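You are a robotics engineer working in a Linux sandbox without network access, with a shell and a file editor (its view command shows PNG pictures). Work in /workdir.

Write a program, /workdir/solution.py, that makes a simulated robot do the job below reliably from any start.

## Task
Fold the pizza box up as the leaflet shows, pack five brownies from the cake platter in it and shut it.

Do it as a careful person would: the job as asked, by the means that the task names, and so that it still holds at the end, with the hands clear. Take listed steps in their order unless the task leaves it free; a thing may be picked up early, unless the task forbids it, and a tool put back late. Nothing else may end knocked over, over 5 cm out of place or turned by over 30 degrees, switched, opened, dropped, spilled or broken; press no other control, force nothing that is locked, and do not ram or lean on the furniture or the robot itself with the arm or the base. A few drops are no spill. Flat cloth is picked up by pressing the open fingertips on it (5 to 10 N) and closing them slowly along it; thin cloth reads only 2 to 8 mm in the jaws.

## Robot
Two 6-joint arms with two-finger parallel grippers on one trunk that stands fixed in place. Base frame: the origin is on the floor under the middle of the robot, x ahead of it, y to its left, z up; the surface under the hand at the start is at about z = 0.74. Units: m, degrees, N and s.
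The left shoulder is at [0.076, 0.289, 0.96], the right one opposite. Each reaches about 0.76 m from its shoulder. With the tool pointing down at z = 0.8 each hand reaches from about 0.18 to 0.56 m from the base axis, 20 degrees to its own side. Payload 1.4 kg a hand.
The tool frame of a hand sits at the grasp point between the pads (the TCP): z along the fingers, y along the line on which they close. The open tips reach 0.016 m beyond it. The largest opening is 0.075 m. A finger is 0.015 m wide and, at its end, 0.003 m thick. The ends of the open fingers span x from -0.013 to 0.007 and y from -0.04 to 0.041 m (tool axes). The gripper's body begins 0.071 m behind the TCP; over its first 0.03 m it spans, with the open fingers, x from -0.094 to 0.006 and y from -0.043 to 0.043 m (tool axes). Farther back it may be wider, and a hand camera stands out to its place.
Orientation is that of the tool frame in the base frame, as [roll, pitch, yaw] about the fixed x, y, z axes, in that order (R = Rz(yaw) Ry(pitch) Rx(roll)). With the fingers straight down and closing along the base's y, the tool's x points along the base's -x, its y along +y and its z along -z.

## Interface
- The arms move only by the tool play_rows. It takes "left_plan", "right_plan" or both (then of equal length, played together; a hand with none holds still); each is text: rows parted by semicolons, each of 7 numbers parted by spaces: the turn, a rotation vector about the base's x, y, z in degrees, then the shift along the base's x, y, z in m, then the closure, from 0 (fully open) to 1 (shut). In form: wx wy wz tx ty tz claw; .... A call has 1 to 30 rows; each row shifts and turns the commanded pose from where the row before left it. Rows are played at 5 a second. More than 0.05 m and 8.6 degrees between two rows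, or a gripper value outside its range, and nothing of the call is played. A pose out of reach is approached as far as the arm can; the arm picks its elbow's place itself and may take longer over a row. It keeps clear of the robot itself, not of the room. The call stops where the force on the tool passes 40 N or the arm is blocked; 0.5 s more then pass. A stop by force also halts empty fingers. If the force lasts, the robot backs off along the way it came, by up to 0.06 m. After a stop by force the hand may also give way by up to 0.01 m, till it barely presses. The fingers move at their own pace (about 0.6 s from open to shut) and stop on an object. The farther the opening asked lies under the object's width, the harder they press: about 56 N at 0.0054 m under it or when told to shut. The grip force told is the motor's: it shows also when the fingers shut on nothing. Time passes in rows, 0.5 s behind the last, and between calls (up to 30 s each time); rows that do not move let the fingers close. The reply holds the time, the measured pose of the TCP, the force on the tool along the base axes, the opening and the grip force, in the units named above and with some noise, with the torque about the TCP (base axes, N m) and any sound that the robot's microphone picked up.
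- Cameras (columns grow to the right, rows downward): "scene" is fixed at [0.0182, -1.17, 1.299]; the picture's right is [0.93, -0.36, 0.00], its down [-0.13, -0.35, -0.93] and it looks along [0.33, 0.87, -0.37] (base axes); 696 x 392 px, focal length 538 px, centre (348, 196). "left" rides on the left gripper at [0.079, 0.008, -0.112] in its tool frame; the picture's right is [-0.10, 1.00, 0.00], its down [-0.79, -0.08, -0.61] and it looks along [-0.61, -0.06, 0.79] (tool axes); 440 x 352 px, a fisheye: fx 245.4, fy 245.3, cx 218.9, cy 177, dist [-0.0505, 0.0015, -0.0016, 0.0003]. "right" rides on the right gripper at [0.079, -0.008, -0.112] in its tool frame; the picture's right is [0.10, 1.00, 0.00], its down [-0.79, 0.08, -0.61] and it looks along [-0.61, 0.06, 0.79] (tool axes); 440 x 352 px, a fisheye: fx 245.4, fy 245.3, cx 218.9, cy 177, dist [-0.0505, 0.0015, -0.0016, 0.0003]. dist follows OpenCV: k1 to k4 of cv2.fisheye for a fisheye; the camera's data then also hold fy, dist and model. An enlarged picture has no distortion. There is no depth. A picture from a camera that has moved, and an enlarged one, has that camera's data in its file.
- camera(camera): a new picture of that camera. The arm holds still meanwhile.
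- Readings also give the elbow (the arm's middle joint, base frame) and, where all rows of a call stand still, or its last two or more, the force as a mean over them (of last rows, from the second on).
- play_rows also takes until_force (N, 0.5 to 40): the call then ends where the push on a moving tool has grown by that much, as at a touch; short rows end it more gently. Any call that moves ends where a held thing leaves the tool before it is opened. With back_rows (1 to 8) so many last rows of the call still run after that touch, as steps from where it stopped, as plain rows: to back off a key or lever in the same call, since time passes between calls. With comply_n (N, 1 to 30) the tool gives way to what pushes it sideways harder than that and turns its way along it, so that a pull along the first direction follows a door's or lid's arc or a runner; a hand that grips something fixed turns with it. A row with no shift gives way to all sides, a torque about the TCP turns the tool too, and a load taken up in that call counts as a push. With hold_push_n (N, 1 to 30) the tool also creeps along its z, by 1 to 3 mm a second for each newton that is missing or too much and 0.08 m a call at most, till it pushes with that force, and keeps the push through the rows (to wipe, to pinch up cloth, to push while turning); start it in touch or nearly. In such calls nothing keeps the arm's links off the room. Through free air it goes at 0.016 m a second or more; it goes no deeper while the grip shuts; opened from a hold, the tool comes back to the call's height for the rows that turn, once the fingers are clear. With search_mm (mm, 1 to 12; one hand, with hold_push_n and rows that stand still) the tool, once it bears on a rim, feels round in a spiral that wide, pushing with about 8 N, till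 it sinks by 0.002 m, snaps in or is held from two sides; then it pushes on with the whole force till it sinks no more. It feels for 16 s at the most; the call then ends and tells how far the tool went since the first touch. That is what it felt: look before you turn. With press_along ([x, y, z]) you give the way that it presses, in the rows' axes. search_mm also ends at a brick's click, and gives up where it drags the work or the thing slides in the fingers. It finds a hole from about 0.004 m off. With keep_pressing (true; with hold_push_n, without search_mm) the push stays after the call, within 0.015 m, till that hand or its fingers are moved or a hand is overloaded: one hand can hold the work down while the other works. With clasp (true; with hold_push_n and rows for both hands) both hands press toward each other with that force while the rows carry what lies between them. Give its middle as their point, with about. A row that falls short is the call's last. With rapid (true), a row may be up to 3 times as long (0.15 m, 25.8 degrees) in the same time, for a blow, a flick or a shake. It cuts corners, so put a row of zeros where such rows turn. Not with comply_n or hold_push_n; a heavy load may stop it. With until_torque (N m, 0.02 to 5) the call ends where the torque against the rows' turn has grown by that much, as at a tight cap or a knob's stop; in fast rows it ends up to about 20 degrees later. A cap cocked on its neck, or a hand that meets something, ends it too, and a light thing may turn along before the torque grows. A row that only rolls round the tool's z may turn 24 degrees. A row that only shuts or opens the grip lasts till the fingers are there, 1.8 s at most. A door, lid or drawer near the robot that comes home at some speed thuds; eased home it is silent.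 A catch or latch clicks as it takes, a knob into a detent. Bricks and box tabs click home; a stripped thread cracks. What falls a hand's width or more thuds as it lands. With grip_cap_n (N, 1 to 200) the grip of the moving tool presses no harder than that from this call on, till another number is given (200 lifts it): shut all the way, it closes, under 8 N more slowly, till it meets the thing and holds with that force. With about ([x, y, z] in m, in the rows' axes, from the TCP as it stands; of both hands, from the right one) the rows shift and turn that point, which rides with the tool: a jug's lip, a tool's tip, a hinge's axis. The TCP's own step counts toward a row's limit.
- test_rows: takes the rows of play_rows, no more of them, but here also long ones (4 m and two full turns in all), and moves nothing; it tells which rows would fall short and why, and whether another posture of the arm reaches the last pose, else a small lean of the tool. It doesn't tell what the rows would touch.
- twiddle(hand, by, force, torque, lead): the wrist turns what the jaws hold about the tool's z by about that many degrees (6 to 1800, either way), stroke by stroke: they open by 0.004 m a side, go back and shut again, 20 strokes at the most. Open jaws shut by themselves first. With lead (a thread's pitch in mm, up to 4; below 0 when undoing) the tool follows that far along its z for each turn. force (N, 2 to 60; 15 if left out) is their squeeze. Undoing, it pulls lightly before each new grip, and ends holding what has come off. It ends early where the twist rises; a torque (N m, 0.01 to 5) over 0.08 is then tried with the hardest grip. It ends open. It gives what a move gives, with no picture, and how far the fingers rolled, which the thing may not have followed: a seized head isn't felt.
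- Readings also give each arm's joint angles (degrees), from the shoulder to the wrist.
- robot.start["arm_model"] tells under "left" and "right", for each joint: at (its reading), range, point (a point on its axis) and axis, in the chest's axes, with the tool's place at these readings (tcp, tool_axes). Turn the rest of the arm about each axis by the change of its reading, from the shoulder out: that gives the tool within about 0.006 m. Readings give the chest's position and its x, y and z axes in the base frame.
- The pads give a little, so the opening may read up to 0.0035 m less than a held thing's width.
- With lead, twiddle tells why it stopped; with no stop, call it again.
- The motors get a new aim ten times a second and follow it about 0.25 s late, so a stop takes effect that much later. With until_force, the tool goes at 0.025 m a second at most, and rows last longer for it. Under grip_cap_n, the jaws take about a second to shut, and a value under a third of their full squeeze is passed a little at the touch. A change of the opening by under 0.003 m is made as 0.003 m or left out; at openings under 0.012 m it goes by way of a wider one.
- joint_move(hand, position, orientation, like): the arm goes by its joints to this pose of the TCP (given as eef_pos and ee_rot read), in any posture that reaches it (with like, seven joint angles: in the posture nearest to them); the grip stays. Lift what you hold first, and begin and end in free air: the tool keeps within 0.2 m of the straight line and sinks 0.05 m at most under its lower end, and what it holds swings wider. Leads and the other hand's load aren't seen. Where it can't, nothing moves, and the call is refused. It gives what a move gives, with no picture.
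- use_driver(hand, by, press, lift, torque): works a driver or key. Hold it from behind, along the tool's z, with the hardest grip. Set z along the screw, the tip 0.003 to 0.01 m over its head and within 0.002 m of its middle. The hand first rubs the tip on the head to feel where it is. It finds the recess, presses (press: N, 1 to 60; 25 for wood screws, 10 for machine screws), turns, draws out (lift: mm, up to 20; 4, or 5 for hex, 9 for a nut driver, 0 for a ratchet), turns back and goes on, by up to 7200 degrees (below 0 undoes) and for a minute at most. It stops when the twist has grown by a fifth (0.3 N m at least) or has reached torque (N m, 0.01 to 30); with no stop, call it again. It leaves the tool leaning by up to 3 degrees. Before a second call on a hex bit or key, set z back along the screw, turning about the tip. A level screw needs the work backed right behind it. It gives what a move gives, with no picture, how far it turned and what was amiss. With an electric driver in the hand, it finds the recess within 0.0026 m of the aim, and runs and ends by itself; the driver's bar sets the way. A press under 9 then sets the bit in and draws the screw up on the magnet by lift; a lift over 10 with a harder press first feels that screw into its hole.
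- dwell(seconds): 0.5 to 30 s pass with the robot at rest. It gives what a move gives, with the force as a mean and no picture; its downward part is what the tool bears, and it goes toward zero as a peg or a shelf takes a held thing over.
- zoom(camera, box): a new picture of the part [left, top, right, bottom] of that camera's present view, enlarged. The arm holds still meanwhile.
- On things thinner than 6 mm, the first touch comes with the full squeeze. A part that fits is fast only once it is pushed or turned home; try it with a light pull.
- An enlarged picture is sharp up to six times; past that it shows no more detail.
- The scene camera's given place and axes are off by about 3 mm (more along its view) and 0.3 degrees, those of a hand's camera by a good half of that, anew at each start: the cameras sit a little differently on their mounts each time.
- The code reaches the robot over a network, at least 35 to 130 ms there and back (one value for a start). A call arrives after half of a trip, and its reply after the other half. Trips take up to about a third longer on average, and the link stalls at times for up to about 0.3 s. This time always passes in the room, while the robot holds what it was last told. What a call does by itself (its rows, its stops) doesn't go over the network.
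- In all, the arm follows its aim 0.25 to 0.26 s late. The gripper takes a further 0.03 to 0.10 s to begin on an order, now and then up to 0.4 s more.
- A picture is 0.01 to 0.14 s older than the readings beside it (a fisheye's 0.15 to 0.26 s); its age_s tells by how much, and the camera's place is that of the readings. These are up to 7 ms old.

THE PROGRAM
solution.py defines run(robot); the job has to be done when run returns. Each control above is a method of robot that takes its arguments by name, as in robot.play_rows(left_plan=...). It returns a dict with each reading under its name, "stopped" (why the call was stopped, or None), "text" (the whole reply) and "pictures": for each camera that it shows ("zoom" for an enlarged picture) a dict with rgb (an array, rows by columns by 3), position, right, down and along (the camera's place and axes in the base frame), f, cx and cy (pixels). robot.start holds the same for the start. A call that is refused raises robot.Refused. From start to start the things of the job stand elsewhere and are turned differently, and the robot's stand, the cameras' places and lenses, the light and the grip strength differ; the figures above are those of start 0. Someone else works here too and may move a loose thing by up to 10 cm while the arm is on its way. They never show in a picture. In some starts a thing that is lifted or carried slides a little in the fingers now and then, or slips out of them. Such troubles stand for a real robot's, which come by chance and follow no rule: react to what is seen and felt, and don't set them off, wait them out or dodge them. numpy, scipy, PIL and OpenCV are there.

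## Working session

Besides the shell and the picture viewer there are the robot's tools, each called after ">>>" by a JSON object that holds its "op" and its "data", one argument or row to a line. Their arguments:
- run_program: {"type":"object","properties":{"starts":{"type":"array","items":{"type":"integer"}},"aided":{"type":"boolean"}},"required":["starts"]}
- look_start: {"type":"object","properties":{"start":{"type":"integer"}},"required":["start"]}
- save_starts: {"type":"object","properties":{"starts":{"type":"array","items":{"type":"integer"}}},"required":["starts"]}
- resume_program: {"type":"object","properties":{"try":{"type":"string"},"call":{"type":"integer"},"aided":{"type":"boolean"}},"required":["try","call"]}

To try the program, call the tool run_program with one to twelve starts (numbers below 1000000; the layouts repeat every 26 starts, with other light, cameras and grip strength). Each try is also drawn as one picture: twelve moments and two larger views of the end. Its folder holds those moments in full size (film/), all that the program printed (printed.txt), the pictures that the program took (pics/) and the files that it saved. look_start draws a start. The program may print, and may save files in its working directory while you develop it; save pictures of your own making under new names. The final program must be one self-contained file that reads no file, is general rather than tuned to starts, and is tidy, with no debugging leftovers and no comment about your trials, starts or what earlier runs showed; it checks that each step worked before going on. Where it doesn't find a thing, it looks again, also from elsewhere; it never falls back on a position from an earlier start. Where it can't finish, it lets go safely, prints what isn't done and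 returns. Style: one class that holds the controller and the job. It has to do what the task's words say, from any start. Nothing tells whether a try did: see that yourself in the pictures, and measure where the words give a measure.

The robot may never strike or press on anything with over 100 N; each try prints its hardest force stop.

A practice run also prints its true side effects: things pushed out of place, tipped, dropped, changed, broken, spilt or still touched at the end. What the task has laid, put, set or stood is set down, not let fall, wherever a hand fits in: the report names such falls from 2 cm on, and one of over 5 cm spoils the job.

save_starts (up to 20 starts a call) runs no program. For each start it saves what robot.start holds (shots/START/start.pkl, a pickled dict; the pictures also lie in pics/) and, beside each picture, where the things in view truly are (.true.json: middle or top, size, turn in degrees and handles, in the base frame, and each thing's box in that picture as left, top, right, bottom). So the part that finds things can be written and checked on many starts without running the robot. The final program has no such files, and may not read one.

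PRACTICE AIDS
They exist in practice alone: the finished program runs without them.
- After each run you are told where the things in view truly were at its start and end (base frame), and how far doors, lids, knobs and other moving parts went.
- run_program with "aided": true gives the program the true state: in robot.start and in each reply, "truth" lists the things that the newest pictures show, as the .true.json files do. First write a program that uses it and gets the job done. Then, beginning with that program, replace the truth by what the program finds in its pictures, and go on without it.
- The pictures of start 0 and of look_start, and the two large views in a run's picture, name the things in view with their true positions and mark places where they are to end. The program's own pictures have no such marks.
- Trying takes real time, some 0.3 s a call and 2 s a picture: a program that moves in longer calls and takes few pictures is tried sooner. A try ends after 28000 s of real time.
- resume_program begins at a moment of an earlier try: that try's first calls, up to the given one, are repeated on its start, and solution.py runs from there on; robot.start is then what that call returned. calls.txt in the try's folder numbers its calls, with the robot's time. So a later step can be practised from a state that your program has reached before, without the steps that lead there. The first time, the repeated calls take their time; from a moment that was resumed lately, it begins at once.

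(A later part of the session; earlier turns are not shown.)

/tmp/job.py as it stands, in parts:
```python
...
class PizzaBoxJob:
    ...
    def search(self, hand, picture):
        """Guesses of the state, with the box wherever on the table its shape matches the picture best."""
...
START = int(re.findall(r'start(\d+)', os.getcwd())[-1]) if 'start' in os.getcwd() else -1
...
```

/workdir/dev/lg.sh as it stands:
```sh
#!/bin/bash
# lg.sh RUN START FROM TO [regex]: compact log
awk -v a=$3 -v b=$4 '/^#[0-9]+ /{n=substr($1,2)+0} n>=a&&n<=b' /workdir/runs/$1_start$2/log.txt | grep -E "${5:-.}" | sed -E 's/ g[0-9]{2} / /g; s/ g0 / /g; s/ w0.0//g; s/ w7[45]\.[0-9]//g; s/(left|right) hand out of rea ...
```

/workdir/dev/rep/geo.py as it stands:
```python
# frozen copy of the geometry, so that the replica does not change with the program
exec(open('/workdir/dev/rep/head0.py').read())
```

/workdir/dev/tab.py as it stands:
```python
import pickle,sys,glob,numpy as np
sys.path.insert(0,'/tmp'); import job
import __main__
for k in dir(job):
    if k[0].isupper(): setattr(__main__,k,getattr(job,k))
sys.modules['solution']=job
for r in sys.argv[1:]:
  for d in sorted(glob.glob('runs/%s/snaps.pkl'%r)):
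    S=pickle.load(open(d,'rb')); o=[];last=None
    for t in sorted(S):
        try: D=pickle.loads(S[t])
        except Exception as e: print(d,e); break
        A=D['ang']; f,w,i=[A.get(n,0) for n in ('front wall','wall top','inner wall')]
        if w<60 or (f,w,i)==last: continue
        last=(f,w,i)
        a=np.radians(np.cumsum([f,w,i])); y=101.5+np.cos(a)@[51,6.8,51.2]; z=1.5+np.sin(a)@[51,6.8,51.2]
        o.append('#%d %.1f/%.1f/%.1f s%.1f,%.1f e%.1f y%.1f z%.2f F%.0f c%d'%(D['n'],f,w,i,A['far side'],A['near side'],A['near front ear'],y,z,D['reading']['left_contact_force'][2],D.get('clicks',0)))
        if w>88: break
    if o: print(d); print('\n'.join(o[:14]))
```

View /workdir/runs/086_start4/film.png

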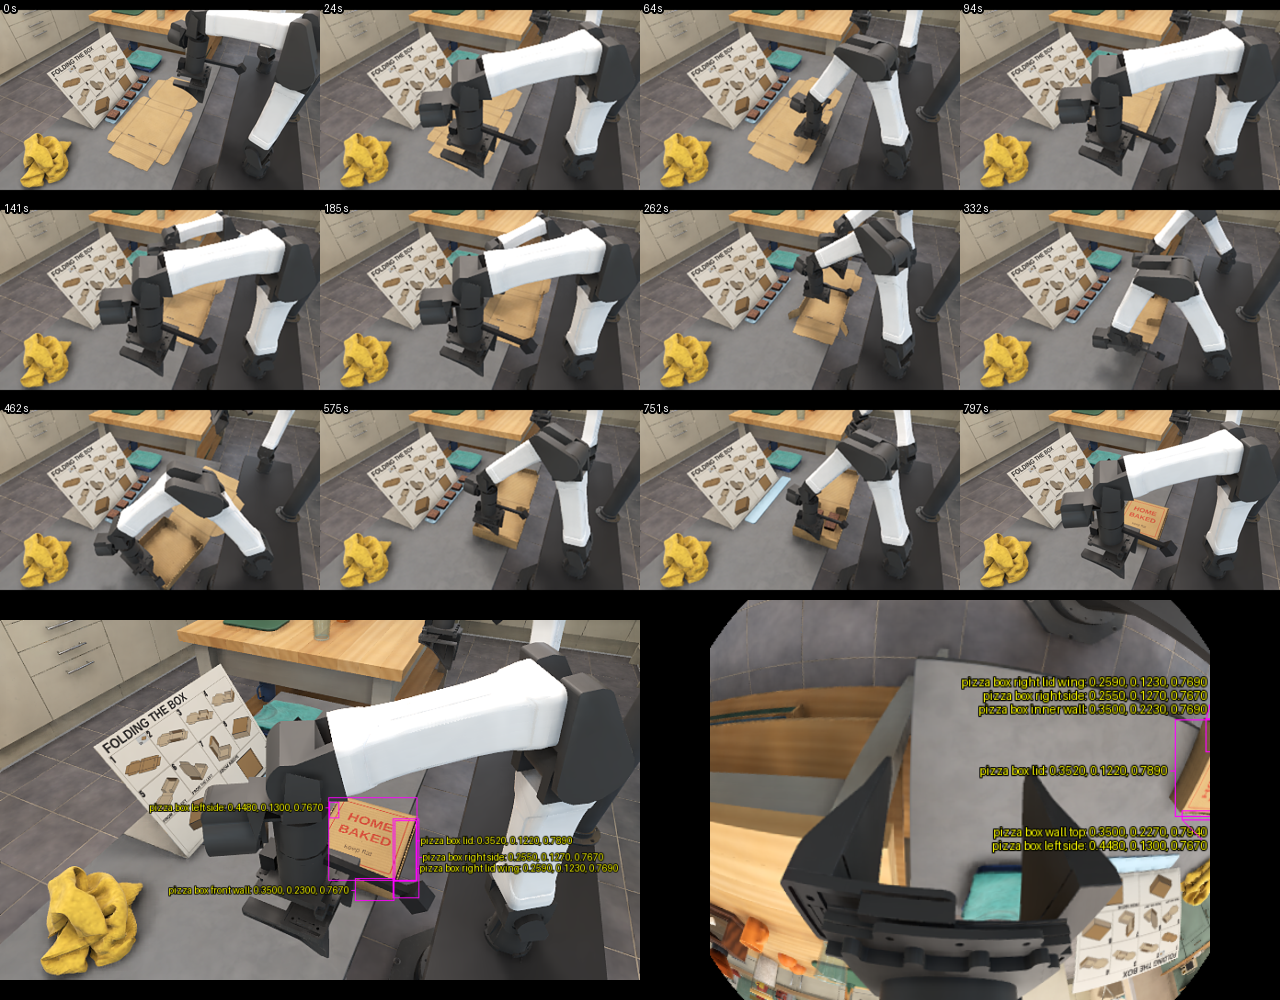

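```bash
cd /workdir; cat > dev/rv.py <<'E'
# rv.py RUN START [FROM TO]: the front wall's stage, one short entry a call
import sys,re,glob
L=open(glob.glob('/workdir/runs/%s_start%s/log.txt'%tuple(sys.argv[1:3]))[0]).read().split('\n'); on=len(sys.argv)>3; o=[];A={};lastn=None
lo,hi=(int(sys.argv[3]),int(sys.argv[4])) if len(sys.argv)>4 else (0,9999)
for l in L:
    if l.startswith('MARK stage4') or l.startswith('resumed'): on=True
    if l.startswith('MARK stage5'): break
    m=re.match(r'#(\d+) t\d+ ([a-z_]+)',l)
    if not m: continue
    h=l.split('|')[0].split('SEE')[0]; ch=dict(re.findall(r'(\w+)=(-?\d+)',h)); A.update(ch); n=int(m[1]); b=re.search(r'B(\d+),(-?\d+),(-?[\d.]+)',h)
    if b: A['B']='%s,%s,%.0f'%(b[1],b[2],float(b[3]))
    if not on or not lo<=n<=hi or n==lastn or m[2] in('recover','park','brace','let_go','arrange') and 'SEE' not in l: continue
    lastn=n; p=re.search(r'\|l (\S+) w(\S+) g\d+ F(\S+)',l); e=re.findall(r'(?:FW|WT|IW)~(-?\d+)',l)
    o.append('%d %s %s/%s/%s e%s,%s s%s B%s %s%s'%(n,m[2][:4],A.get('FW',0),A.get('WT',0),A.get('IW',0),A.get('fFE'),A.get('nFE'),A.get('nS'),A.get('B'),'|%s w%.0f F%s'%(p[1],float(p[2]),p[3]) if p else 'SEE '+'/'.join(e)+(' FAIL' if 'FAIL' in l else ''),' CLICK' if 'lick' in l else ''))
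print('\n'.join(o))
E
python3 dev/rv.py 086 0 149 215; echo; python3 dev/rv.py 086 4 151 192
```

```text
149 fold 0/0/0 e77,78 s92 B371,0,0 SEE 
153 arra 0/0/0 e77,78 s92 B371,0,0 SEE 
154 pinc 0/0/0 e77,78 s92 B371,0,0 |-19,187,17 w67 F0,-1,0
155 pinc 0/0/0 e77,78 s92 B371,0,0 |-23,187,15 w67 F0,-1,1
156 pinc 0/0/0 e77,78 s92 B371,0,0 |-22,189,1 w67 F1,0,15
157 pinc 0/0/0 e77,78 s92 B371,0,0 |-21,188,-0 w67 F1,-3,20
158 pinc 0/0/0 e77,78 s92 B371,0,0 |-21,189,-0 w67 F1,-4,18
159 pinc 0/0/0 e77,78 s92 B371,5,0 |-23,185,-0 w52 F-0,-1,21
160 pinc 0/9/23 e78,78 s92 B379,-1,2 |-24,177,17 w45 F-6,6,22
161 pinc 0/-0/8 e77,78 s92 B380,-2,2 |-19,185,90 w67 F1,-0,-1
162 pinc 0/-0/8 e77,78 s92 B380,-2,2 SEE 18
164 arra 0/-0/8 e77,78 s92 B380,-2,2 SEE 17
168 brac 0/-0/8 e77,78 s92 B380,-2,2 SEE 16
169 roll 0/-0/8 e77,78 s92 B380,-2,2 |-50,220,11 w0 F0,-1,1
170 stro 1/-0/45 e77,78 s89 B380,-2,2 |-50,112,61 w0 F-2,0,1
171 stro 2/2/45 e77,78 s89 B380,-2,2 |-47,171,9 w0 F0,1,1
173 stro 6/2/58 e77,94 s87 B380,-2,2 |-47,93,49 w0 F-0,1,1
174 stro 2/-0/38 e77,78 s87 B380,-2,2 |-51,172,50 w40 F-1,-1,-0
175 stro 4/-0/44 e77,78 s87 B380,-2,2 |-53,95,60 w55 F-1,0,0
176 stro 0/-0/39 e77,62 s87 B380,-2,2 |-57,132,13 w55 F0,-2,8
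177 stro 4/-0/44 e77,82 s87 B380,-2,2 |-54,91,10 w28 F-0,-0,1
178 roll 4/-0/44 e77,88 s87 B381,-2,2 |-50,100,19 w2 F-0,-2,0
179 lock 4/-0/44 e77,84 s87 B381,-2,2 |-48,99,31 w13 F-2,2,-0
180 lock 4/-0/44 e83,89 s87 B381,-2,2 |-47,97,30 w2 F0,-1,1
181 lock 4/-0/44 e79,88 s92 B381,-2,2 |-48,98,26 w3 F5,-0,26
183 lock 4/-0/44 e77,88 s92 B380,-1,2 |-48,98,26 w3 F2,-0,3
184 lock 4/-0/44 e77,87 s92 B380,-1,2 |-48,100,25 w3 F6,1,26
186 lock 4/-0/44 e76,87 s91 B380,-1,2 |-48,99,26 w2 F3,-1,3
187 lock 4/-0/44 e76,87 s92 B380,-1,2 |-50,100,25 w3 F5,1,27
189 lock 4/-0/44 e76,87 s92 B379,-1,2 |-50,99,25 w2 F3,-1,4
190 lock 4/-0/44 e76,87 s92 B379,-1,2 |-50,100,25 w2 F6,0,27
192 lock 1/-0/44 e76,87 s90 B379,-1,2 |-50,100,26 w2 F2,-1,3
193 lock 1/-0/44 e76,87 s90 B379,-1,2 |-52,101,26 w2 F0,2,28
195 lock 1/-0/44 e76,87 s90 B379,-1,2 |-50,99,26 w2 F2,-1,4
196 lock 1/-0/44 e76,87 s90 B379,-1,2 |-51,101,25 w2 F5,2,27
198 lock 1/-0/44 e76,87 s90 B379,-1,2 |-50,100,25 w2 F1,0,3
199 lock 2/-0/44 e76,87 s90 B379,-1,2 |-51,100,25 w2 F7,0,26
201 lock 1/-0/44 e76,87 s90 B379,0,2 |-50,101,26 w2 F3,-0,4
202 lock 1/-0/44 e76,87 s90 B379,0,2 |-51,101,25 w2 F7,-0,26
204 lock 1/-0/44 e76,87 s90 B379,0,1 |-50,100,26 w2 F2,-0,4
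205 lock 4/-0/44 e77,78 s90 B379,0,1 |-52,99,35 w27 F2,-1,-0
206 fold 4/-0/44 e77,78 s90 B379,0,1 |-51,99,91 w27 F2,0,0
209 insp 4/-0/44 e77,78 s90 B379,0,1 |-5,134,143 w73 F1,0,-1
210 insp 4/-0/44 e77,78 s90 B379,0,1 SEE 2/12/31
212 arra 4/-0/44 e77,78 s90 B379,0,1 SEE 3/12/30
215 brac 4/-0/44 e77,78 s90 B379,0,1 SEE 3/12/30

151 fold 0/0/0 e78,80 s90 B373,9,2 SEE 
155 arra 0/0/0 e78,80 s90 B373,9,2 SEE 
156 pinc 0/0/0 e78,80 s90 B373,9,2 |-21,187,17 w66 F0,-1,0
157 pinc 0/0/0 e78,80 s90 B373,9,2 |-24,188,2 w66 F1,0,16
158 pinc 0/0/0 e78,80 s90 B373,9,2 |-23,190,1 w67 F0,-0,22
159 pinc 0/0/0 e78,80 s90 B373,9,2 |-23,190,1 w67 F2,-4,20
160 pinc 0/0/0 e78,80 s90 B372,13,2 |-23,185,0 w51 F1,-1,22
161 pinc 0/6/28 e84,80 s90 B372,13,2 |-26,182,16 w48 F-2,5,22
162 pinc 0/-0/10 e78,80 s90 B373,10,2 |-21,186,90 w67 F2,0,-1
163 pinc 0/-0/10 e78,80 s90 B373,10,2 SEE 18
165 arra 0/-0/10 e78,80 s90 B373,10,2 SEE 14
168 brac 0/-0/10 e78,80 s90 B373,10,2 SEE 13
169 roll 0/-0/10 e78,80 s90 B373,10,2 |-49,220,12 w0 F-1,1,1
170 stro 2/-2/41 e78,80 s89 B373,10,2 |-49,109,65 w0 F0,0,-0
171 stro 4/2/44 e78,80 s89 B373,10,2 |-45,171,11 w0 F1,1,0
173 stro 88/7/67 e89,89 s86 B373,10,2 |-47,86,65 w0 F-1,1,4
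174 stro 47/1/43 e89,83 s86 B373,10,2 |-50,172,53 w40 F-0,-1,-0
175 stro 86/3/49 e89,89 s86 B373,10,2 |-48,98,60 w55 F1,3,-0
176 stro 71/10/110 e89,89 s90 B373,10,2 |-48,109,40 w56 F1,0,17
177 stro 90/7/107 e89,90 s91 B373,10,2 |-51,79,34 w42 F-1,5,-1
178 stro 90/3/79 e89,90 s91 B372,10,2 |-51,83,48 w42 F0,5,0
179 stro 90/9/124 e89,90 s91 B372,10,2 |-52,81,30 w34 F-1,9,7
182 stro 90/8/140 e89,90 s91 B372,10,2 |-50,84,18 w28 F-0,-1,3
183 roll 90/21/137 e89,90 s91 B372,10,2 |-51,89,19 w20 F-1,-4,0
184 roll 90/42/129 e89,90 s91 B372,10,2 |-51,94,19 w12 F-1,-1,0
185 lock 90/38/129 e89,90 s91 B372,10,2 |-50,93,28 w13 F-4,0,0
186 lock 90/38/129 e89,90 s91 B373,10,2 |-49,94,28 w13 F-4,1,2
187 lock 90/42/127 e89,90 s91 B373,10,2 |-51,95,26 w13 F0,-1,28
189 lock 90/46/125 e89,90 s91 B373,11,2 |-48,95,28 w12 F1,0,2
190 lock 90/47/125 e89,90 s91 B373,11,2 |-50,96,27 w12 F1,-3,31
192 lock 90/54/122 e89,90 s91 B373,10,2 |-48,95,28 w10 F2,-1,3
```

```bash
cd /workdir; for n in 2 6 8 12 13 18 21 23; do echo "== $n"; python3 dev/rv.py 086 $n | awk '/ lock /{exit} / insp /{exit} /pinc.*w4[0-9] /||/ roll /||/ stro /{print}' | sed -E 's/ B[0-9]+,/ B/; s/ stro / /' | cut -c1-70 | tr '\n' ';' | sed 's/;/;  /g'; echo; done
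```

```text
== 2
152 pinc 0/7/26 e89,79 s91 B5,-1 |-26,178,18 w49 F0,4,24;  160 roll 0/0/9 e79,79 s91 B1,-1 |-50,219,11 w0 F-0,0,-0;  161 roll 0/0/9 e79,79 s91 B1,-1 |-52,218,9 w0 F-2,-0,1;  162 roll 0/0/9 e79,79 s91 B1,-1 |-49,219,9 w0 F-1,-1,0;  163 0/0/43 e79,79 s90 B1,-1 |-50,106,64 w0 F-1,0,-0;  164 0/2/44 e79,79 s90 B1,-1 |-48,172,6 w0 F-0,1,-1;  166 50/12/107 e97,95 s87 B1,-1 |-48,94,54 w0 F-0,3,2;  167 26/2/62 e97,79 s87 B1,-1 |-49,172,51 w40 F0,0,-2;  168 48/2/62 e81,82 s84 B1,-1 |-50,106,51 w55 F0,3,-1;  169 16/2/62 e79,51 s80 B1,-1 |-60,141,6 w55 F1,-1,3;  170 33/6/62 e79,48 s59 B1,-1 |-67,132,17 w29 F-1,10,7;  171 roll 43/5/57 e79,52 s46 B0,-1 |-65,129,26 w20 F-0,3,5;  172 roll 50/6/47 e81,56 s40 B0,-1 |-65,126,31 w15 F-0,4,9;  
== 6
161 pinc 0/8/26 e88,78 s92 B0,-1 |-24,180,15 w49 F-2,6,21;  170 roll 0/-0/9 e79,78 s92 B-5,-1 |-50,218,9 w0 F0,-0,0;  171 roll 0/-0/9 e79,78 s92 B-5,-1 |-48,220,8 w0 F1,-0,-1;  172 0/-0/45 e79,78 s89 B-5,-1 |-49,108,62 w0 F-1,-0,-0;  173 0/1/46 e79,78 s89 B-5,-1 |-46,170,7 w0 F1,1,0;  175 5/-0/60 e79,92 s88 B-6,-1 |-48,93,47 w0 F0,1,-0;  176 2/-2/40 e79,78 s88 B-6,-1 |-50,172,49 w40 F1,-1,-1;  177 4/-2/45 e79,78 s88 B-6,-1 |-49,96,59 w55 F0,-0,0;  178 0/-2/37 e79,58 s90 B-6,-1 |-56,131,14 w54 F2,-2,4;  179 4/-2/45 e79,80 s90 B-6,-1 |-55,90,8 w28 F-0,1,0;  180 roll 4/-2/45 e79,88 s90 B-5,-1 |-51,98,18 w3 F-0,-3,-1;  
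== 8
189 pinc 0/6/26 e75,76 s92 B2,1 |-23,183,19 w46 F-4,5,23;  209 roll 0/-0/10 e76,76 s92 B2,-7 |-47,218,13 w0 F-0,-1,-0;  210 roll 0/-0/10 e76,76 s92 B2,-7 |-49,219,10 w0 F0,-0,1;  211 1/-1/44 e76,76 s88 B2,-7 |-47,108,64 w0 F-0,1,0;  212 4/2/48 e76,76 s88 B2,-7 |-45,172,8 w0 F1,1,0;  214 92/4/45 e107,109 s83 B1,-7 |-45,98,60 w0 F1,7,6;  215 51/1/45 e107,82 s83 B1,-7 |-48,172,51 w40 F-0,0,-0;  216 88/2/50 e89,89 s83 B1,-7 |-47,98,61 w55 F0,1,-0;  217 86/10/126 e89,89 s89 B1,-7 |-47,107,31 w56 F-0,-5,7;  220 90/6/112 e89,89 s89 B-3,-7 |-50,79,35 w41 F-0,3,-3;  221 90/4/88 e89,89 s89 B-3,-7 |-49,82,46 w41 F-0,4,-0;  222 90/8/132 e89,89 s89 B-3,-7 |-50,81,26 w34 F-1,8,6;  225 90/10/140 e89,89 s89 B-2,-7 |-48,84,21 w26 F0,-1,5;  226 roll 90/24/135 e89,89 s89 B-2,-7 |-49,90,20 w20 F-0,-3,-4;  227 roll 90/45/128 e89,89 s90 B-2,-7 |-48,94,20 w11 F1,-3,-1;  
== 12
204 roll 0/-1/8 e78,82 s92 B3,2 |-49,220,8 w0 F-0,-0,2;  205 roll 0/-1/8 e78,82 s92 B3,2 |-49,220,9 w0 F-1,-0,-1;  206 0/3/42 e78,82 s90 B3,2 |-49,115,62 w0 F-1,1,0;  207 1/3/41 e78,82 s90 B3,2 |-46,171,7 w0 F2,0,1;  209 60/15/101 e92,86 s87 B3,2 |-48,94,56 w0 F-0,3,3;  210 30/6/58 e92,82 s87 B3,2 |-50,174,50 w40 F1,-1,-0;  211 58/10/81 e83,85 s86 B2,2 |-49,101,58 w55 F1,3,2;  212 49/13/110 e88,88 s90 B2,2 |-48,107,41 w56 F0,1,19;  215 90/10/94 e90,90 s92 B2,2 |-51,78,40 w41 F-3,6,2;  216 90/7/76 e90,90 s92 B2,2 |-50,81,47 w41 F0,3,-1;  219 90/12/126 e90,90 s92 B2,2 |-51,81,26 w33 F-3,9,8;  222 90/12/139 e90,90 s92 B3,2 |-48,85,16 w27 F0,0,2;  223 roll 90/32/133 e90,90 s92 B3,2 |-49,92,15 w17 F-1,-3,-4;  224 roll 90/50/126 e90,90 s92 B3,2 |-48,94,15 w10 F-0,-3,-4;  
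== 13
190 roll 0/0/8 e79,80 s92 B-9,-1 |-52,218,6 w0 F-1,0,1;  191 roll 0/0/8 e79,80 s92 B-9,-1 |-53,219,6 w0 F0,1,-1;  192 roll 0/0/8 e79,80 s92 B-9,-1 |-50,219,8 w0 F-0,1,-2;  193 0/0/45 e79,80 s90 B-10,-1 |-49,105,58 w0 F-1,1,0;  194 0/2/47 e79,80 s90 B-10,-1 |-50,169,5 w0 F1,1,-1;  196 4/1/59 e79,96 s89 B-10,-1 |-49,92,46 w0 F1,0,-0;  197 1/-1/40 e79,80 s89 B-10,-1 |-50,170,47 w40 F1,-0,-0;  198 3/-1/44 e79,80 s89 B-10,-1 |-51,94,58 w55 F1,0,-0;  199 -0/-1/44 e79,62 s89 B-10,-1 |-58,130,12 w55 F-0,-3,7;  200 3/-1/44 e79,82 s89 B-10,-1 |-56,89,8 w28 F-1,1,1;  201 roll 3/-1/44 e79,88 s89 B-9,-2 |-51,99,16 w3 F0,-2,-0;  
== 18
182 pinc 0/7/26 e87,80 s92 B1,-2 |-29,180,11 w48 F-1,5,20;  191 roll 0/-0/10 e76,80 s92 B-4,-3 |-48,218,9 w0 F-0,-0,0;  192 roll 0/-0/10 e76,80 s92 B-4,-3 |-51,219,7 w0 F0,-0,-0;  193 roll 0/-0/10 e76,80 s92 B-4,-3 |-47,219,9 w0 F0,0,-1;  194 0/-1/45 e76,80 s90 B-4,-3 |-48,107,61 w0 F-1,1,0;  195 0/2/48 e76,80 s90 B-4,-3 |-45,171,5 w0 F1,2,-0;  197 89/7/70 e89,89 s86 B-4,-3 |-44,85,62 w0 F1,1,4;  198 49/1/47 e89,83 s86 B-4,-3 |-49,172,48 w40 F-0,0,-1;  199 87/3/53 e89,89 s86 B-4,-3 |-49,96,56 w55 F0,2,-1;  200 82/10/117 e89,89 s90 B-4,-3 |-49,105,32 w56 F-0,-3,12;  201 90/7/111 e89,89 s90 B-4,-3 |-53,78,31 w42 F-1,5,0;  204 90/4/80 e89,89 s90 B-4,-3 |-52,82,47 w42 F-1,3,-1;  207 90/9/131 e89,89 s90 B-4,-2 |-53,80,24 w34 F-2,7,6;  210 90/10/139 e89,89 s90 B-1,-2 |-51,86,18 w27 F-0,-1,3;  211 roll 90/22/136 e89,89 s90 B-1,-2 |-52,92,18 w21 F-2,-2,-3;  212 roll 90/45/128 e89,89 s90 B-1,-2 |-50,95,17 w11 F-0,-3,-2;  
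== 21
190 pinc 0/6/27 e88,76 s92 B11,0 |-23,183,15 w48 F-1,6,20;  199 roll 0/0/10 e81,76 s92 B8,0 |-50,217,8 w0 F-1,-1,1;  200 roll 0/0/10 e81,76 s92 B8,0 |-48,219,9 w0 F-0,0,-0;  201 0/-1/46 e81,76 s89 B8,0 |-48,107,58 w0 F-1,1,0;  202 0/1/48 e81,76 s89 B8,0 |-46,170,5 w0 F1,1,1;  204 65/10/101 e92,86 s85 B8,0 |-47,89,57 w0 F1,3,4;  205 34/1/57 e92,77 s85 B8,0 |-48,170,49 w40 F-1,-1,-1;  206 65/5/81 e84,84 s82 B8,0 |-47,97,57 w55 F1,2,0;  207 60/9/111 e91,89 s90 B8,0 |-47,101,39 w56 F0,-0,17;  210 90/6/99 e90,89 s90 B7,0 |-47,79,40 w40 F1,6,4;  211 90/3/81 e90,89 s90 B7,0 |-48,82,47 w40 F0,3,0;  214 90/8/128 e90,89 s90 B8,0 |-47,83,28 w34 F-0,8,9;  217 90/17/133 e90,89 s90 B10,0 |-48,88,19 w26 F1,1,6;  220 roll 90/38/129 e90,89 s90 B10,0 |-47,96,21 w15 F1,-2,0;  221 roll 90/52/125 e90,89 s90 B10,0 |-49,98,20 w10 F0,-4,0;  
== 23
166 roll 0/0/8 e80,78 s91 B-1,1 |-49,218,7 w0 F-1,0,1;  167 roll 0/0/8 e80,78 s91 B-1,1 |-49,219,7 w0 F1,-0,-0;  168 roll 0/0/8 e80,78 s91 B-1,1 |-50,219,8 w0 F1,-0,-0;  169 0/0/45 e80,78 s90 B-2,1 |-47,107,61 w0 F-1,0,-0;  170 0/3/45 e80,78 s90 B-2,1 |-45,170,6 w0 F1,2,-0;  172 4/2/60 e80,94 s88 B-2,1 |-47,92,47 w0 F-1,0,0;  173 1/-0/40 e80,78 s88 B-2,1 |-49,170,49 w40 F-0,-0,-0;  174 2/-0/45 e80,78 s88 B-2,1 |-48,95,58 w55 F1,1,-0;  175 -0/-0/45 e80,63 s88 B-2,1 |-56,129,14 w55 F1,-2,6;  176 2/-0/45 e80,81 s88 B-2,1 |-52,90,8 w28 F-1,0,-1;  177 roll 2/-0/45 e80,88 s88 B-1,1 |-49,98,17 w2 F-0,-2,0;  
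```

```bash
cd /workdir; sed -n 1,60p /tmp/src_23/f_wall.py | cut -c1-190; grep -n "^PINCH\|^HOOK\|^DUCK\|^RAISE\|^COME" -A1 /tmp/src_23/a_head.py | cut -c1-200
```

```text
    # ------------------------------------------------------------ the front wall

    def wall_way(self, y, z, lean, width, push=0, lift=0, finger=-1, x=-8):
        """The tip of the inner (-1) or outer (1) finger is at y, z across the front wall. Lengths are in mm."""
        return self.way(vec(x, y, z) / 1000, turn(X, -lean) @ attitude(), width / 1000,
                        TIP + finger * width / 2000 * Y, vec(0, -push, lift))

    def wall_choices(self):
        return [Choice(0, 'left', lambda: self.pinch_phases('inner wall', -0.022, attitude()) + self.roll_phases(), True)]

    def lift_inner_wall(self):
        """Pinch the inner wall till its edge stays off the table, so that a finger can get under it."""
        for _ in range(6):
            if self.pinch(self.arrange([Choice(0, 'left', partial(self.pinch_phases, 'inner wall', -0.022, attitude()))])):
                return

    def top_way(self, rise, bend, width=0, up=0, load=0):
        """The front wall rises at an angle, and the jaws are astride of it, their tips just past the crease that they bend."""
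        tool, crease = turn(X, rise + bend - 90) @ attitude(), vec(-0.008, 0.1015 + 0.051 * cos(rise), CARD / 2 + 0.051 * sin(rise))
        way = self.way(crease + (0.007 - up) * tool[:, 2], tool, width, force=12 * load * vec(0, sin(rise), -cos(rise)))
        return way._replace(wrench=way.wrench + np.r_[NONE, 0.5 * load * self.box_frame()[1][:, 0]])

    def top_phases(self):
        """Waypoints to come astride of the raised wall, to grip it, to bend its top, and to come off it."""
        at = self.top_way
        return [[at(42, 38, 0.06, 0.03), at(42, 30, 0.05, 0.005)], [at(42, 15, 0.02), at(42, 5)],
                [at(42 - 34 * share, 95 * share, load=min(3 * share, 1)) for share in np.linspace(0, 1, 7)[1:]],
                [at(25, 75, 0.02, 0.01), at(35, 65, 0.04, 0.03)]]

    def crease_wall(self):
        """Bend all three creases of the front wall. Tells whether the wall was found where it should be."""
        self.settle({'left': self.arrange([Choice(0, 'left', self.roll_phases, True)]).phases()[0]}, 0.002)
        self.stroke(HOOK, still=0)                         # get under the inner wall and bend it
        self.stroke(DUCK, 0.025, 0)
        self.stroke(RAISE)                                 # get under the front wall and stand it up
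        self.stroke(AROUND, 0.025, 0)
        astride, shut, bend, away = self.top_phases()
        self.move({'left': astride}, step=0.02)
        self.move({'left': shut}, step=0.012, still=3, grip_cap_n=200)
        found = self.width('left') > 0.001
        self.move({'left': bend}, step=0.012, still=2)     # the squeeze keeps the inner wall's crease straight
        self.move({'left': away}, step=0.02)
        self.stroke(BEHIND, 0.025, 0)
        return found

    def heel_way(self, z, width, press=0, pitch=-27, x=-62):
        """The jaws are astride of the rolled wall, so slanted that the heel of the gripper's body is over its top."""
        return self.way(vec(x, 98, z) / 1000, attitude(pitch=pitch), width / 1000, force=-press * Z, at=HEEL)

    def roll_phases(self):
        return [[self.wall_way(*step) for step in steps] for steps in (COME, HOOK, DUCK, RAISE, AROUND, OVER, PRESS, HOLD, EASE, FOLD, DESCEND)
                ] + self.top_phases() + [[self.heel_way(16, 0, 27)], [self.heel_way(100, 27, pitch=0)]]

    def inner_tip(self):
        """Where the left hand's inner fingertip is in the box frame, in mm."""
        return 1000 * self.in_box('left', TIP - self.width('left') / 2 * Y)[0]

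    def stroke(self, steps, step=0.012, still=1, **options):
        self.move({'left': [self.wall_way(*values) for values in steps]}, step, still, **options)
218:PINCH = {'far side': (SIDE_HEIGHT, 0.07, 35), 'near side': (SIDE_HEIGHT, 0.07, 35), 'inner wall': (0.0482, 0.055, 42)}
219-WALL = ('front wall', 'wall top', 'inner wall')
--
223:COME = (222, 60, 40, 0), (220, 10, 40, 0)
224:HOOK = ((218, 3, 40, 0), (218, 3, 40, 0, 0, -2), (217, 3, 40, 0, 0, -2), (214, 3, 40, 0, 1, -1), (198, 5, 40, 0, 2.5),
225-        (187, 24, 20, 0, 2.5), (172, 40, -3, 0, 2, -0.5), (154, 54, -15, 0, 2, -0.5), (135, 62, -20, 0, 2, -1),
--
227:DUCK = (125, 85, -15, 0), (175, 85, 0, 0), (215, 50, 25, 0), (205, 10, 45, 0), (170, 6, 45, 0)
228:RAISE = ((146, 5, 45, 0), (140, 13, 45, 0, 0.3, 0.9), (133, 26, 45, 0, 2.6, 3), (122, 36, 45, 0, 3.5, 2),
229-         (107, 41, 45, 0, 4, 0.3))
```

```bash
cd /workdir; for n in 13 21 23 6 18; do echo "== $n"; grep -E "^#" runs/068_start$n/log.txt | awk '/WT=|IW=/' | sed -E 's/ t[0-9]+ / /; s/:[0-9]+//; s/ B[0-9]+,[-0-9.,]+//; s/ [nf][A-Z]+=[-0-9]+//g; s/ SEE.*//; s/ g[0-9]+//' | head -14 | cut -c1-75 | tr '\n' ';'; echo; done; grep -n "def hinges" -A22 dev/rep/world.py | cut -c1-220
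```

```text
== 13
#203 pinch IW=19 WT=25 |l -25,176,13 w58.0 F-2,6,19 ;#204 pinch IW=3 WT=6 |l -18,177,91 w75.0 F2,-0,0 ;#273 stroke WT=1 IW=2 |l -21,113,12 w54.8 F0,-0,3 ;#274 stroke WT=5 |l -12,39,44 w42.0 F-0,0,-1 ;#296 pinch IW=3 |l -22,150,-2 w59.0 F0,-0,20 ;#297 pinch IW=27 WT=22 |l -23,153,2 w49.8 F-1,7,19 ;#298 pinch IW=7 WT=5 |l -20,138,89 w74.8 F1,0,-0 ;#307 stroke IW=26 WT=74 FW=22 |l -12,126,65 w0.0 F-2,4,0 ;#308 stroke IW=10 WT=35 FW=6 |l -6,170,12 w0.0 F0,0,-0 ;#309 stroke WT=41 FW=83 |l -3,103,54 w0.0 F0,4,2 ;#310 stroke WT=35 FW=39 |l -9,161,63 w40.2 F-0,-0,0 ;#311 stroke WT=45 IW=13 FW=79 |l -8,80,79 w55.2 F2,2,0 ;#312 stroke WT=57 IW=25 FW=85 |l -7,64,61 w56.2 F-0,-4,15 ;#313 stroke WT=59 IW=21 FW=94 |l -9,59,56 w42.8 F-1,9,7 ;
== 21
#125 pinch WT=2 IW=-1 |l -25,166,15 w45.8 F-2,4,20 ;#136 pinch IW=17 WT=25 |l -23,172,18 w54.2 F-1,6,20 ;#137 pinch IW=1 WT=6 |l -21,176,89 w75.0 F0,-0,-0 ;#177 stroke IW=2 WT=45 |l -11,113,61 w0.0 F-1,1,-1 ;#178 stroke WT=43 |l -6,173,7 w0.0 F1,1,-0 ;#179 stroke WT=55 IW=4 FW=76 |l -7,105,54 w0.0 F-1,4,4 ;#180 stroke WT=43 FW=35 |l -7,159,66 w39.9 F0,-1,-1 ;#181 stroke WT=61 IW=6 FW=71 |l -5,81,78 w54.8 F2,2,-0 ;#182 stroke WT=79 IW=12 FW=74 |l -6,69,61 w55.9 F0,-2,16 ;#183 stroke WT=73 IW=10 FW=92 |l -7,56,55 w43.0 F0,8,8 ;#184 stroke WT=56 IW=6 FW=91 |l -7,66,67 w42.8 F0,3,1 ;#185 stroke WT=41 IW=65 |l -7,60,46 w34.9 F-2,10,17 ;#186 stroke FW=88 WT=68 IW=92 |l -7,83,24 w56.1 F2,-8,-2 ;#187 stroke IW=63 WT=62 FW=86 |l -11,62,35 w42.6 F-1,4,-2 ;
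== 23
#116 pinch WT=6 IW=-1 |l -23,164,20 w50.8 F0,3,22 ;#126 pinch IW=14 WT=33 |l -26,170,23 w57.9 F-1,5,21 ;#127 pinch IW=-1 WT=11 |l -22,176,87 w74.5 F1,-1,-1 ;#197 stroke WT=46 |l -8,108,63 w0.0 F-1,0,-0 ;#198 stroke IW=1 WT=48 FW=2 |l -5,172,10 w0.0 F1,1,0 ;#199 stroke WT=61 FW=73 |l -3,104,55 w0.0 F-0,5,4 ;#200 stroke WT=46 FW=33 |l -8,159,63 w40.2 F0,-0,-2 ;#201 stroke WT=65 IW=3 FW=69 |l -8,79,80 w55.0 F0,2,-0 ;#202 stroke WT=84 IW=9 FW=76 |l -7,64,61 w56.3 F-1,-3,15 ;#203 stroke WT=78 IW=6 FW=92 |l -10,55,56 w42.8 F-2,9,7 ;#204 stroke WT=60 IW=4 FW=91 |l -9,64,67 w42.6 F0,5,2 ;#205 stroke WT=64 IW=44 |l -9,57,46 w36.6 F-2,11,14 ;#206 stroke FW=89 WT=87 IW=76 |l -7,79,25 w55.6 F1,-9,2 ;#207 stroke IW=55 WT=72 FW=87 |l -13,59,35 w42.3 F-1,6,-0 ;
== 6
#113 pinch WT=1 IW=1 |l -26,163,14 w48.9 F-2,4,18 ;#132 pinch WT=6 IW=-1 |l -24,166,15 w48.4 F0,4,18 ;#225 stroke WT=42 IW=-0 |l -7,108,60 w0.0 F-1,1,-0 ;#226 stroke IW=2 WT=44 |l -8,173,5 w0.0 F1,2,-1 ;#227 stroke WT=39 FW=84 |l -6,105,50 w0.0 F1,4,3 ;#229 stroke WT=54 IW=3 FW=81 |l -8,81,76 w54.9 F1,1,0 ;#230 stroke WT=76 IW=9 FW=87 |l -8,69,57 w55.6 F-1,-3,15 ;#231 stroke WT=79 FW=92 |l -10,61,53 w42.1 F-2,8,4 ;#232 stroke WT=62 IW=5 FW=91 |l -8,69,65 w42.4 F1,5,2 ;#233 stroke WT=94 IW=28 |l -8,65,35 w35.1 F-1,9,12 ;#234 stroke WT=98 IW=44 |l -6,73,28 w27.3 F1,0,7 ;#235 roll IW=61 FW=90 |l -7,83,26 w18.7 F-1,-2,8 ;#236 roll IW=62 |l -6,84,25 w18.2 F0,-2,8 ;#237 fold_fron IW=32 WT=56 FW=51 |l -33,86,96 w27.0 F0,1,0 ;
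== 18
#165 pinch WT=1 |l -21,181,-4 w58.1 F2,2,18 ;#166 pinch IW=31 WT=10 |l -24,174,15 w48.1 F-1,7,16 ;#167 pinch IW=10 WT=0 |l -20,177,89 w74.9 F0,-0,0 ;#177 pinch IW=40 WT=12 |l -25,173,15 w49.3 F-2,6,19 ;#178 pinch IW=15 WT=0 |l -20,176,89 w75.1 F1,-1,-0 ;#217 stroke FW=5 WT=-1 IW=39 |l -9,109,65 w0.0 F-1,0,-0 ;#218 stroke IW=41 WT=1 FW=8 |l -6,171,11 w0.0 F-1,1,0 ;#219 stroke IW=38 FW=89 |l -3,101,54 w0.0 F2,4,1 ;#221 stroke WT=4 IW=49 FW=84 |l -6,79,81 w54.5 F2,2,-0 ;#222 stroke WT=6 IW=67 FW=92 |l -6,63,64 w55.6 F0,-3,15 ;#223 stroke WT=8 FW=95 |l -8,56,62 w42.8 F-1,10,9 ;#224 stroke WT=4 IW=52 |l -8,65,71 w42.7 F-1,5,2 ;#225 stroke IW=64 WT=11 FW=102 |l -8,50,57 w35.5 F-1,10,19 ;#226 stroke WT=10 IW=73 FW=95 |l -5,62,57 w54.5 F-1,-6,14 ;
123:    def hinges(s):
124-        th, k = s.d.qpos[s.hq], s.P['keep']; e0 = np.radians(15); e = e0 + np.abs(s.rest) * (1 - k) / k
125-        over = th - s.rest; ex = np.sign(over) * np.maximum(np.abs(over) - e, 0)
126-        s.rest += 0.02 / 4 * np.maximum(0.6 * th - s.rest, 0) * (over > 0.75 * e) * (th > 0.3)
127-        s.rest += ex * np.where(ex * s.rest >= 0, k, 1); e = e0 + np.abs(s.rest) * (1 - k) / k; s.peak = np.maximum(s.peak, th)
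128-        M = s.M * (0.85 + s.P["hard"] * ((np.abs(s.rest) + e) / 1.57 - .6)) * (1 - s.P['soft'] * (1 - np.exp(-np.degrees(np.abs(s.rest)) / s.P['r0'])))
129-        s.m.jnt_stiffness[s.hj] = M / e; s.m.qpos_spring[s.hq] = s.rest; s.m.dof_frictionloss[s.hv] = s.P['band'] * M
130-    def advance(s, T):
131-        m, d = s.m, s.d; n = round(0.02 / s.P['dt'])
132-        for _ in range(round(T / 0.02)):
133-            while s.queue and s.queue[0][0] <= s.t + 1e-6:
134-                _, h, q, w = s.queue.pop(0)
135-                if q is not None: d.ctrl[s.act[h]] = q
136-                if w is not None and abs(w - s.wgoal[h]) > .0015: s.wgoal[h] = w if abs(w - s.wgoal[h]) > .003 or w in (0, OPEN) else s.wgoal[h] + .003 * np.sign(w - s.wgoal[h])
137-            for h in HANDS:
138-                a = s.act[h][-1] + 1; w = 2 * d.qpos[s.fq[h][0]]; v = 0.0028 if s.cap[h] > 50 else 0.0015 if s.cap[h] >= 8 else 0.0008
139-                s.wnow[h] = min(max(s.wnow[h] + min(max((s.wgoal[h] if s.wgoal[h] > 1e-4 or w > .005 else -.0003) - s.wnow[h], -v), 0.0028), w - 0.0056), w + 0.0056); d.ctrl[a] = s.wnow[h] / 2; m.actuator_forcerange[
140-            q = d.qpos[s.allq]; m.dof_frictionloss[s.allv] = s.fric * (1 + .3 * np.sin(170 * q + s.phase[0]) + .3 * np.sin(61 * q + s.phase[1])) * np.where(np.abs(d.qvel[s.allv]) < .002, 1.25, 1)
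141-            d.qfrc_applied[s.allv] = s.fric * .35 * np.sin(23 * q + s.phase[2])
142-            s.hinges(); mujoco.mj_step(m, d, n); s.t += 0.02
143-            if not all(s.clicked) and d.qpos[s.hq[1]] > 1.39 and d.qpos[s.hq[0]] > 1.4:
144-                o, R = s.box(); b = d.body('inner wall')
145-                for i, k in enumerate((1, -1)):
```

```bash
cd /workdir; W=130 dev/lg.sh 086 2 350 363 | cut -c1-130; python3 dev/tab.py '086_start8' '086_start12' | cut -c1-100 | head -24; python3 dev/rv.py 086 8 228 256 | cut -c1-80 | awk 'NR%2'
```

```text
#350 recover B337,-3,-1.0 IW=95 WT=85 nS=89 |r -19,-79,4 F-1,-1,23 
#350 lock |l -47,100,25 w10.1 g8 F2,0,3 
#351 lock |l -49,102,26 w10.1 g8 F3,-1,28 
#353 recover B336,-2,-2.0 IW=91 WT=90 |r -19,-78,4 F0,-2,25 
#353 lock |l -46,102,25 w9.8 F2,-0,3 
#354 lock |l -51,97,39 w26.9 F1,-0,-0 
#355 fold_fron fS=89 |l -50,97,95 w26.9 F1,-0,-0 
MARK stage5 #355 nFE=90 nS=89 FW=89 WT=89 IW=90 nBE=82 fS=89 fFE=90 fBE=82
#356 take_box |l -21,102,95 w45.1 F-1,1,-0 
#357 take_box SEE l ok 0.79 183 est 346,-3,-1.6 FW~87(89)±1 WT~89(89)±2 IW~89(90)±2 fS~87(89)±1 fFE~90(90)±2 fBE~82(82)±5 nS~90(89
#358 take_box |l -14,97,65 w45.1 F0,-0,0 
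#359 take_box |l -15,99,18 w45.1 F-0,0,1 
#360 take_box |l -15,98,17 w8.8 F0,1,1 
#361 park B345,29,-2.0 IW=98 WT=81 |l -58,454,225 F-0,-0,-1 
#362 raise_bac B343,23,-2.0 |r 36,-317,250 F1,1,0 
#363 present B343,11,-1.0 |l -15,92,23 F-1,-1,0 
runs/086_start8/snaps.pkl
#234 90.5/60.0/119.5 s81.7,90.8 e90.0 y95.1 z4.65 F4 c0
#236 90.5/60.0/119.4 s81.7,90.8 e90.0 y95.0 z4.65 F30 c0
#237 90.4/62.7/117.0 s81.7,90.8 e89.9 y95.2 z4.38 F6 c0
#238 90.4/62.6/117.0 s81.7,90.8 e89.9 y95.1 z4.39 F5 c0
#239 90.4/62.5/117.2 s81.7,90.8 e89.9 y95.2 z4.40 F30 c0
#240 90.4/62.6/117.0 s81.7,90.8 e89.9 y95.1 z4.39 F6 c0
#241 90.4/62.6/117.1 s81.7,90.8 e89.9 y95.2 z4.39 F5 c0
#242 90.3/62.5/117.1 s81.7,90.8 e89.8 y95.1 z4.41 F28 c0
#243 90.3/63.2/116.5 s81.7,90.8 e89.8 y95.1 z4.33 F6 c0
#244 90.3/63.1/116.6 s81.7,90.8 e89.8 y95.2 z4.34 F5 c0
#245 90.3/63.0/116.6 s81.7,90.8 e89.8 y95.1 z4.35 F29 c0
#246 90.3/63.3/116.4 s81.7,90.8 e89.8 y95.1 z4.32 F4 c0
#249 90.3/63.5/116.2 s81.7,90.8 e89.8 y95.1 z4.30 F6 c0
#251 90.3/63.5/116.3 s81.7,90.8 e89.8 y95.2 z4.30 F28 c0
runs/086_start12/snaps.pkl
#231 90.0/68.7/111.0 s85.9,91.7 e89.6 y94.9 z3.77 F4 c0
#232 90.1/67.8/112.1 s85.9,91.7 e89.7 y95.1 z3.86 F3 c0
#233 90.0/68.0/111.5 s85.9,91.7 e89.6 y94.7 z3.85 F28 c0
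#234 90.0/69.1/110.6 s85.9,91.7 e89.6 y94.9 z3.73 F6 c0
#235 90.1/68.3/111.7 s85.9,91.7 e89.6 y95.2 z3.80 F5 c0
#236 90.0/68.1/111.8 s85.9,91.7 e89.6 y95.1 z3.84 F28 c0
#237 90.0/68.6/111.3 s85.9,91.7 e89.6 y95.1 z3.78 F4 c0
#238 90.1/68.3/111.7 s85.9,91.7 e89.6 y95.2 z3.80 F5 c0
228 lock 90/42/128 e89,89 s90 B343,-2,-7 |-49,94,30 w13 F-5,0,1
230 lock 90/49/124 e89,89 s90 B343,-2,-7 |-49,93,27 w11 F1,-2,27
233 lock 90/59/120 e89,89 s90 B343,-2,-7 |-51,95,24 w9 F0,-2,31
236 lock 90/59/120 e89,89 s90 B343,-1,-7 |-50,95,24 w9 F4,-3,30
239 lock 90/63/117 e89,89 s90 B343,-1,-7 |-48,95,25 w9 F5,-3,30
242 lock 90/63/117 e89,89 s90 B343,0,-8 |-49,97,25 w9 F5,-3,28
245 lock 90/63/117 e89,89 s90 B343,1,-8 |-46,97,25 w9 F7,-2,29
248 lock 90/63/117 e89,89 s90 B343,1,-8 |-46,98,26 w9 F8,-2,29
251 lock 90/63/117 e89,89 s90 B343,2,-9 |-47,100,25 w9 F6,-1,28
254 lock 87/45/106 e89,89 s90 B342,3,-9 |-50,95,31 w27 F1,0,-1
```

```bash
cd /workdir; cat /tmp/s24.py | cut -c1-240; sed -n 70,90p dev/rep/lab.py | cut -c1-240; grep -n "DEFAULT\|^P *=\|dict(" dev/rep/world.py | head -5 | cut -c1-300
```

```text
exec(open('/tmp/s22.py').read().split("def top_way")[0].replace("E=u(61,71); S=u(71,78)","E=u(72,82); S=u(84,92)"))
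def roll(j,H=HOOK,D=DUCK,R=RAISE,S=SHIFT,O=OVER,P=PRESS,say=False,film=False,hold=SET):
    T=[]; n=lambda t:(lambda a:(T.append('%s%d,%d,%d'%(t,*a[:3])),a)[1])(note(j,t,say,film))
    j.stroke(H,still=0); n('H')
    if D: j.stroke(D,.025,0); n('D'); j.stroke(R,still=hold); n('R')
    j.stroke(S,.02,0); n('S'); j.stroke(O,.008); n('O'); j.stroke(P,.008); a=n('P'); T.append('z%d'%a[8])
    return T,a
        b=np.array([v.index(x[k]) if isinstance(v,list) else int((x[k]-v[0])/(v[1]-v[0])*bins) for x in K]); m=len(v) if isinstance(v,list) else bins
        print('%-8s %-18s'%(k,str(v).replace(' ','')),' | '.join(' '.join(fmt%S[b==i,c].mean() for i in range(m) if (b==i).any()) for c in range(S.shape[1])),flush=True)
    return K,S
def vary(seed):
    r=np.random.default_rng(seed+999); return dict(imp=r.choice([.995,.998,.999]),impratio=r.choice([3,10,30]),density=r.uniform(.5,.85))
def marg(cond=lambda k,s,i:True,fmt='%5.2f',bins=4):
    K,S,ok=pickle.load(open('/tmp/sweep.pkl','rb')); I=[n for n in range(len(K)) if cond(K[n],S[n],ok[n])]; K=[K[n] for n in I]; S=S[I]; print('n',len(I),'mean',*[fmt%v for v in S.mean(0)])
    for k in K[0]:
        v=[x[k] for x in K]; u=sorted(set(v),key=str if isinstance(v[0],str) else None); b=np.array([u.index(x) for x in v]) if len(u)<8 else np.argsort(np.argsort(v))*bins//len(v)
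        print('%-8s %-18s'%(k,str(u).replace(' ','') if len(u)<8 else '%.3g..%.3g'%(u[0],u[-1])),' | '.join(' '.join(fmt%S[b==i,c].mean() for i in range(b.max()+1)) for c in range(S.shape[1])))
def section(j,text='',y0=30,y1=200,z1=125,k=1.15):
    """Side view (Y-Z) of the wall, the front ears and the left fingers."""
    w=j.w; o,B=w.box(); im=np.full((int(z1*k)+6,int((y1-y0)*k),3),255,np.uint8); px=lambda P:np.round(np.c_[(P[:,1]*1e3-y0)*k,(z1-P[:,2]*1e3)*k]*8).astype(np.int32)
    def geom(g,c,fill):
        m,d=w.m,w.d; t=m.geom_type[g]
        v=m.mesh_vert[m.mesh_vertadr[m.geom_dataid[g]]:][:m.mesh_vertnum[m.geom_dataid[g]]] if t==7 else m.geom_size[g]*np.array(list(product((-1,1),repeat=3)))
        H=cv2.convexHull(px((v@d.geom_xmat[g].reshape(3,3).T+d.geom_xpos[g]-o)@B))
        cv2.fillPoly(im,[H],c,cv2.LINE_AA,3) if fill else cv2.polylines(im,[H],True,c,1,cv2.LINE_AA,3)
    for name,c,fill in (('floor',(200,170,120),1),('front wall',(200,120,0),1),('wall top',(0,0,0),1),('inner wall',(0,150,0),1),('far front ear',(255,0,0),0),('near front ear',(0,0,255),0),('leftf1',(90,90,90),0),('leftf-1',(90,90,90),0),(
        for g in np.nonzero(w.m.geom_bodyid==w.m.body(name).id)[0]: geom(g,c,fill)
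    a=j.A('FW','WT','IW'); cv2.putText(im,'%.0f %.0f %.0f E%.0f %.0f'%(*a,j.A('fFE'),j.A('nFE')),(2,10),0,.36,(0,0,0),1); cv2.putText(im,'%.1f S%.0f %.0f %s'%(w.t,j.A('fS'),j.A('nS'),text),(2,22),0,.36,(0,0,0),1); im[:,-1]=0; im[-1]=0; j.fr
6:P0 = dict(density=0.75, moment=1.25, keep=0.58, band=0.11, damp=0.012, mu_table=0.55, mu_pad=1.1, mu_card=0.72, dt=0.002, imp=0.998, tc=0.006,
105:    def angles(s): return dict(zip(HINGES, np.degrees(s.d.qpos[s.hq])))
112:        p = s.place(); T = [dict(name='pizza box', centre=[*p[:2], .741], yaw=p[2] + 180, tilt=round(np.degrees(np.arccos(min(s.box()[1][2, 2], 1)))))]
113:        return T + [dict(name=TRUE[h], now=a) for h, a in s.angles().items()] + [dict(name='brownie', centre=s.d.body('b%d' % i).xpos.copy(), yaw=0) for i in range(5)]
```

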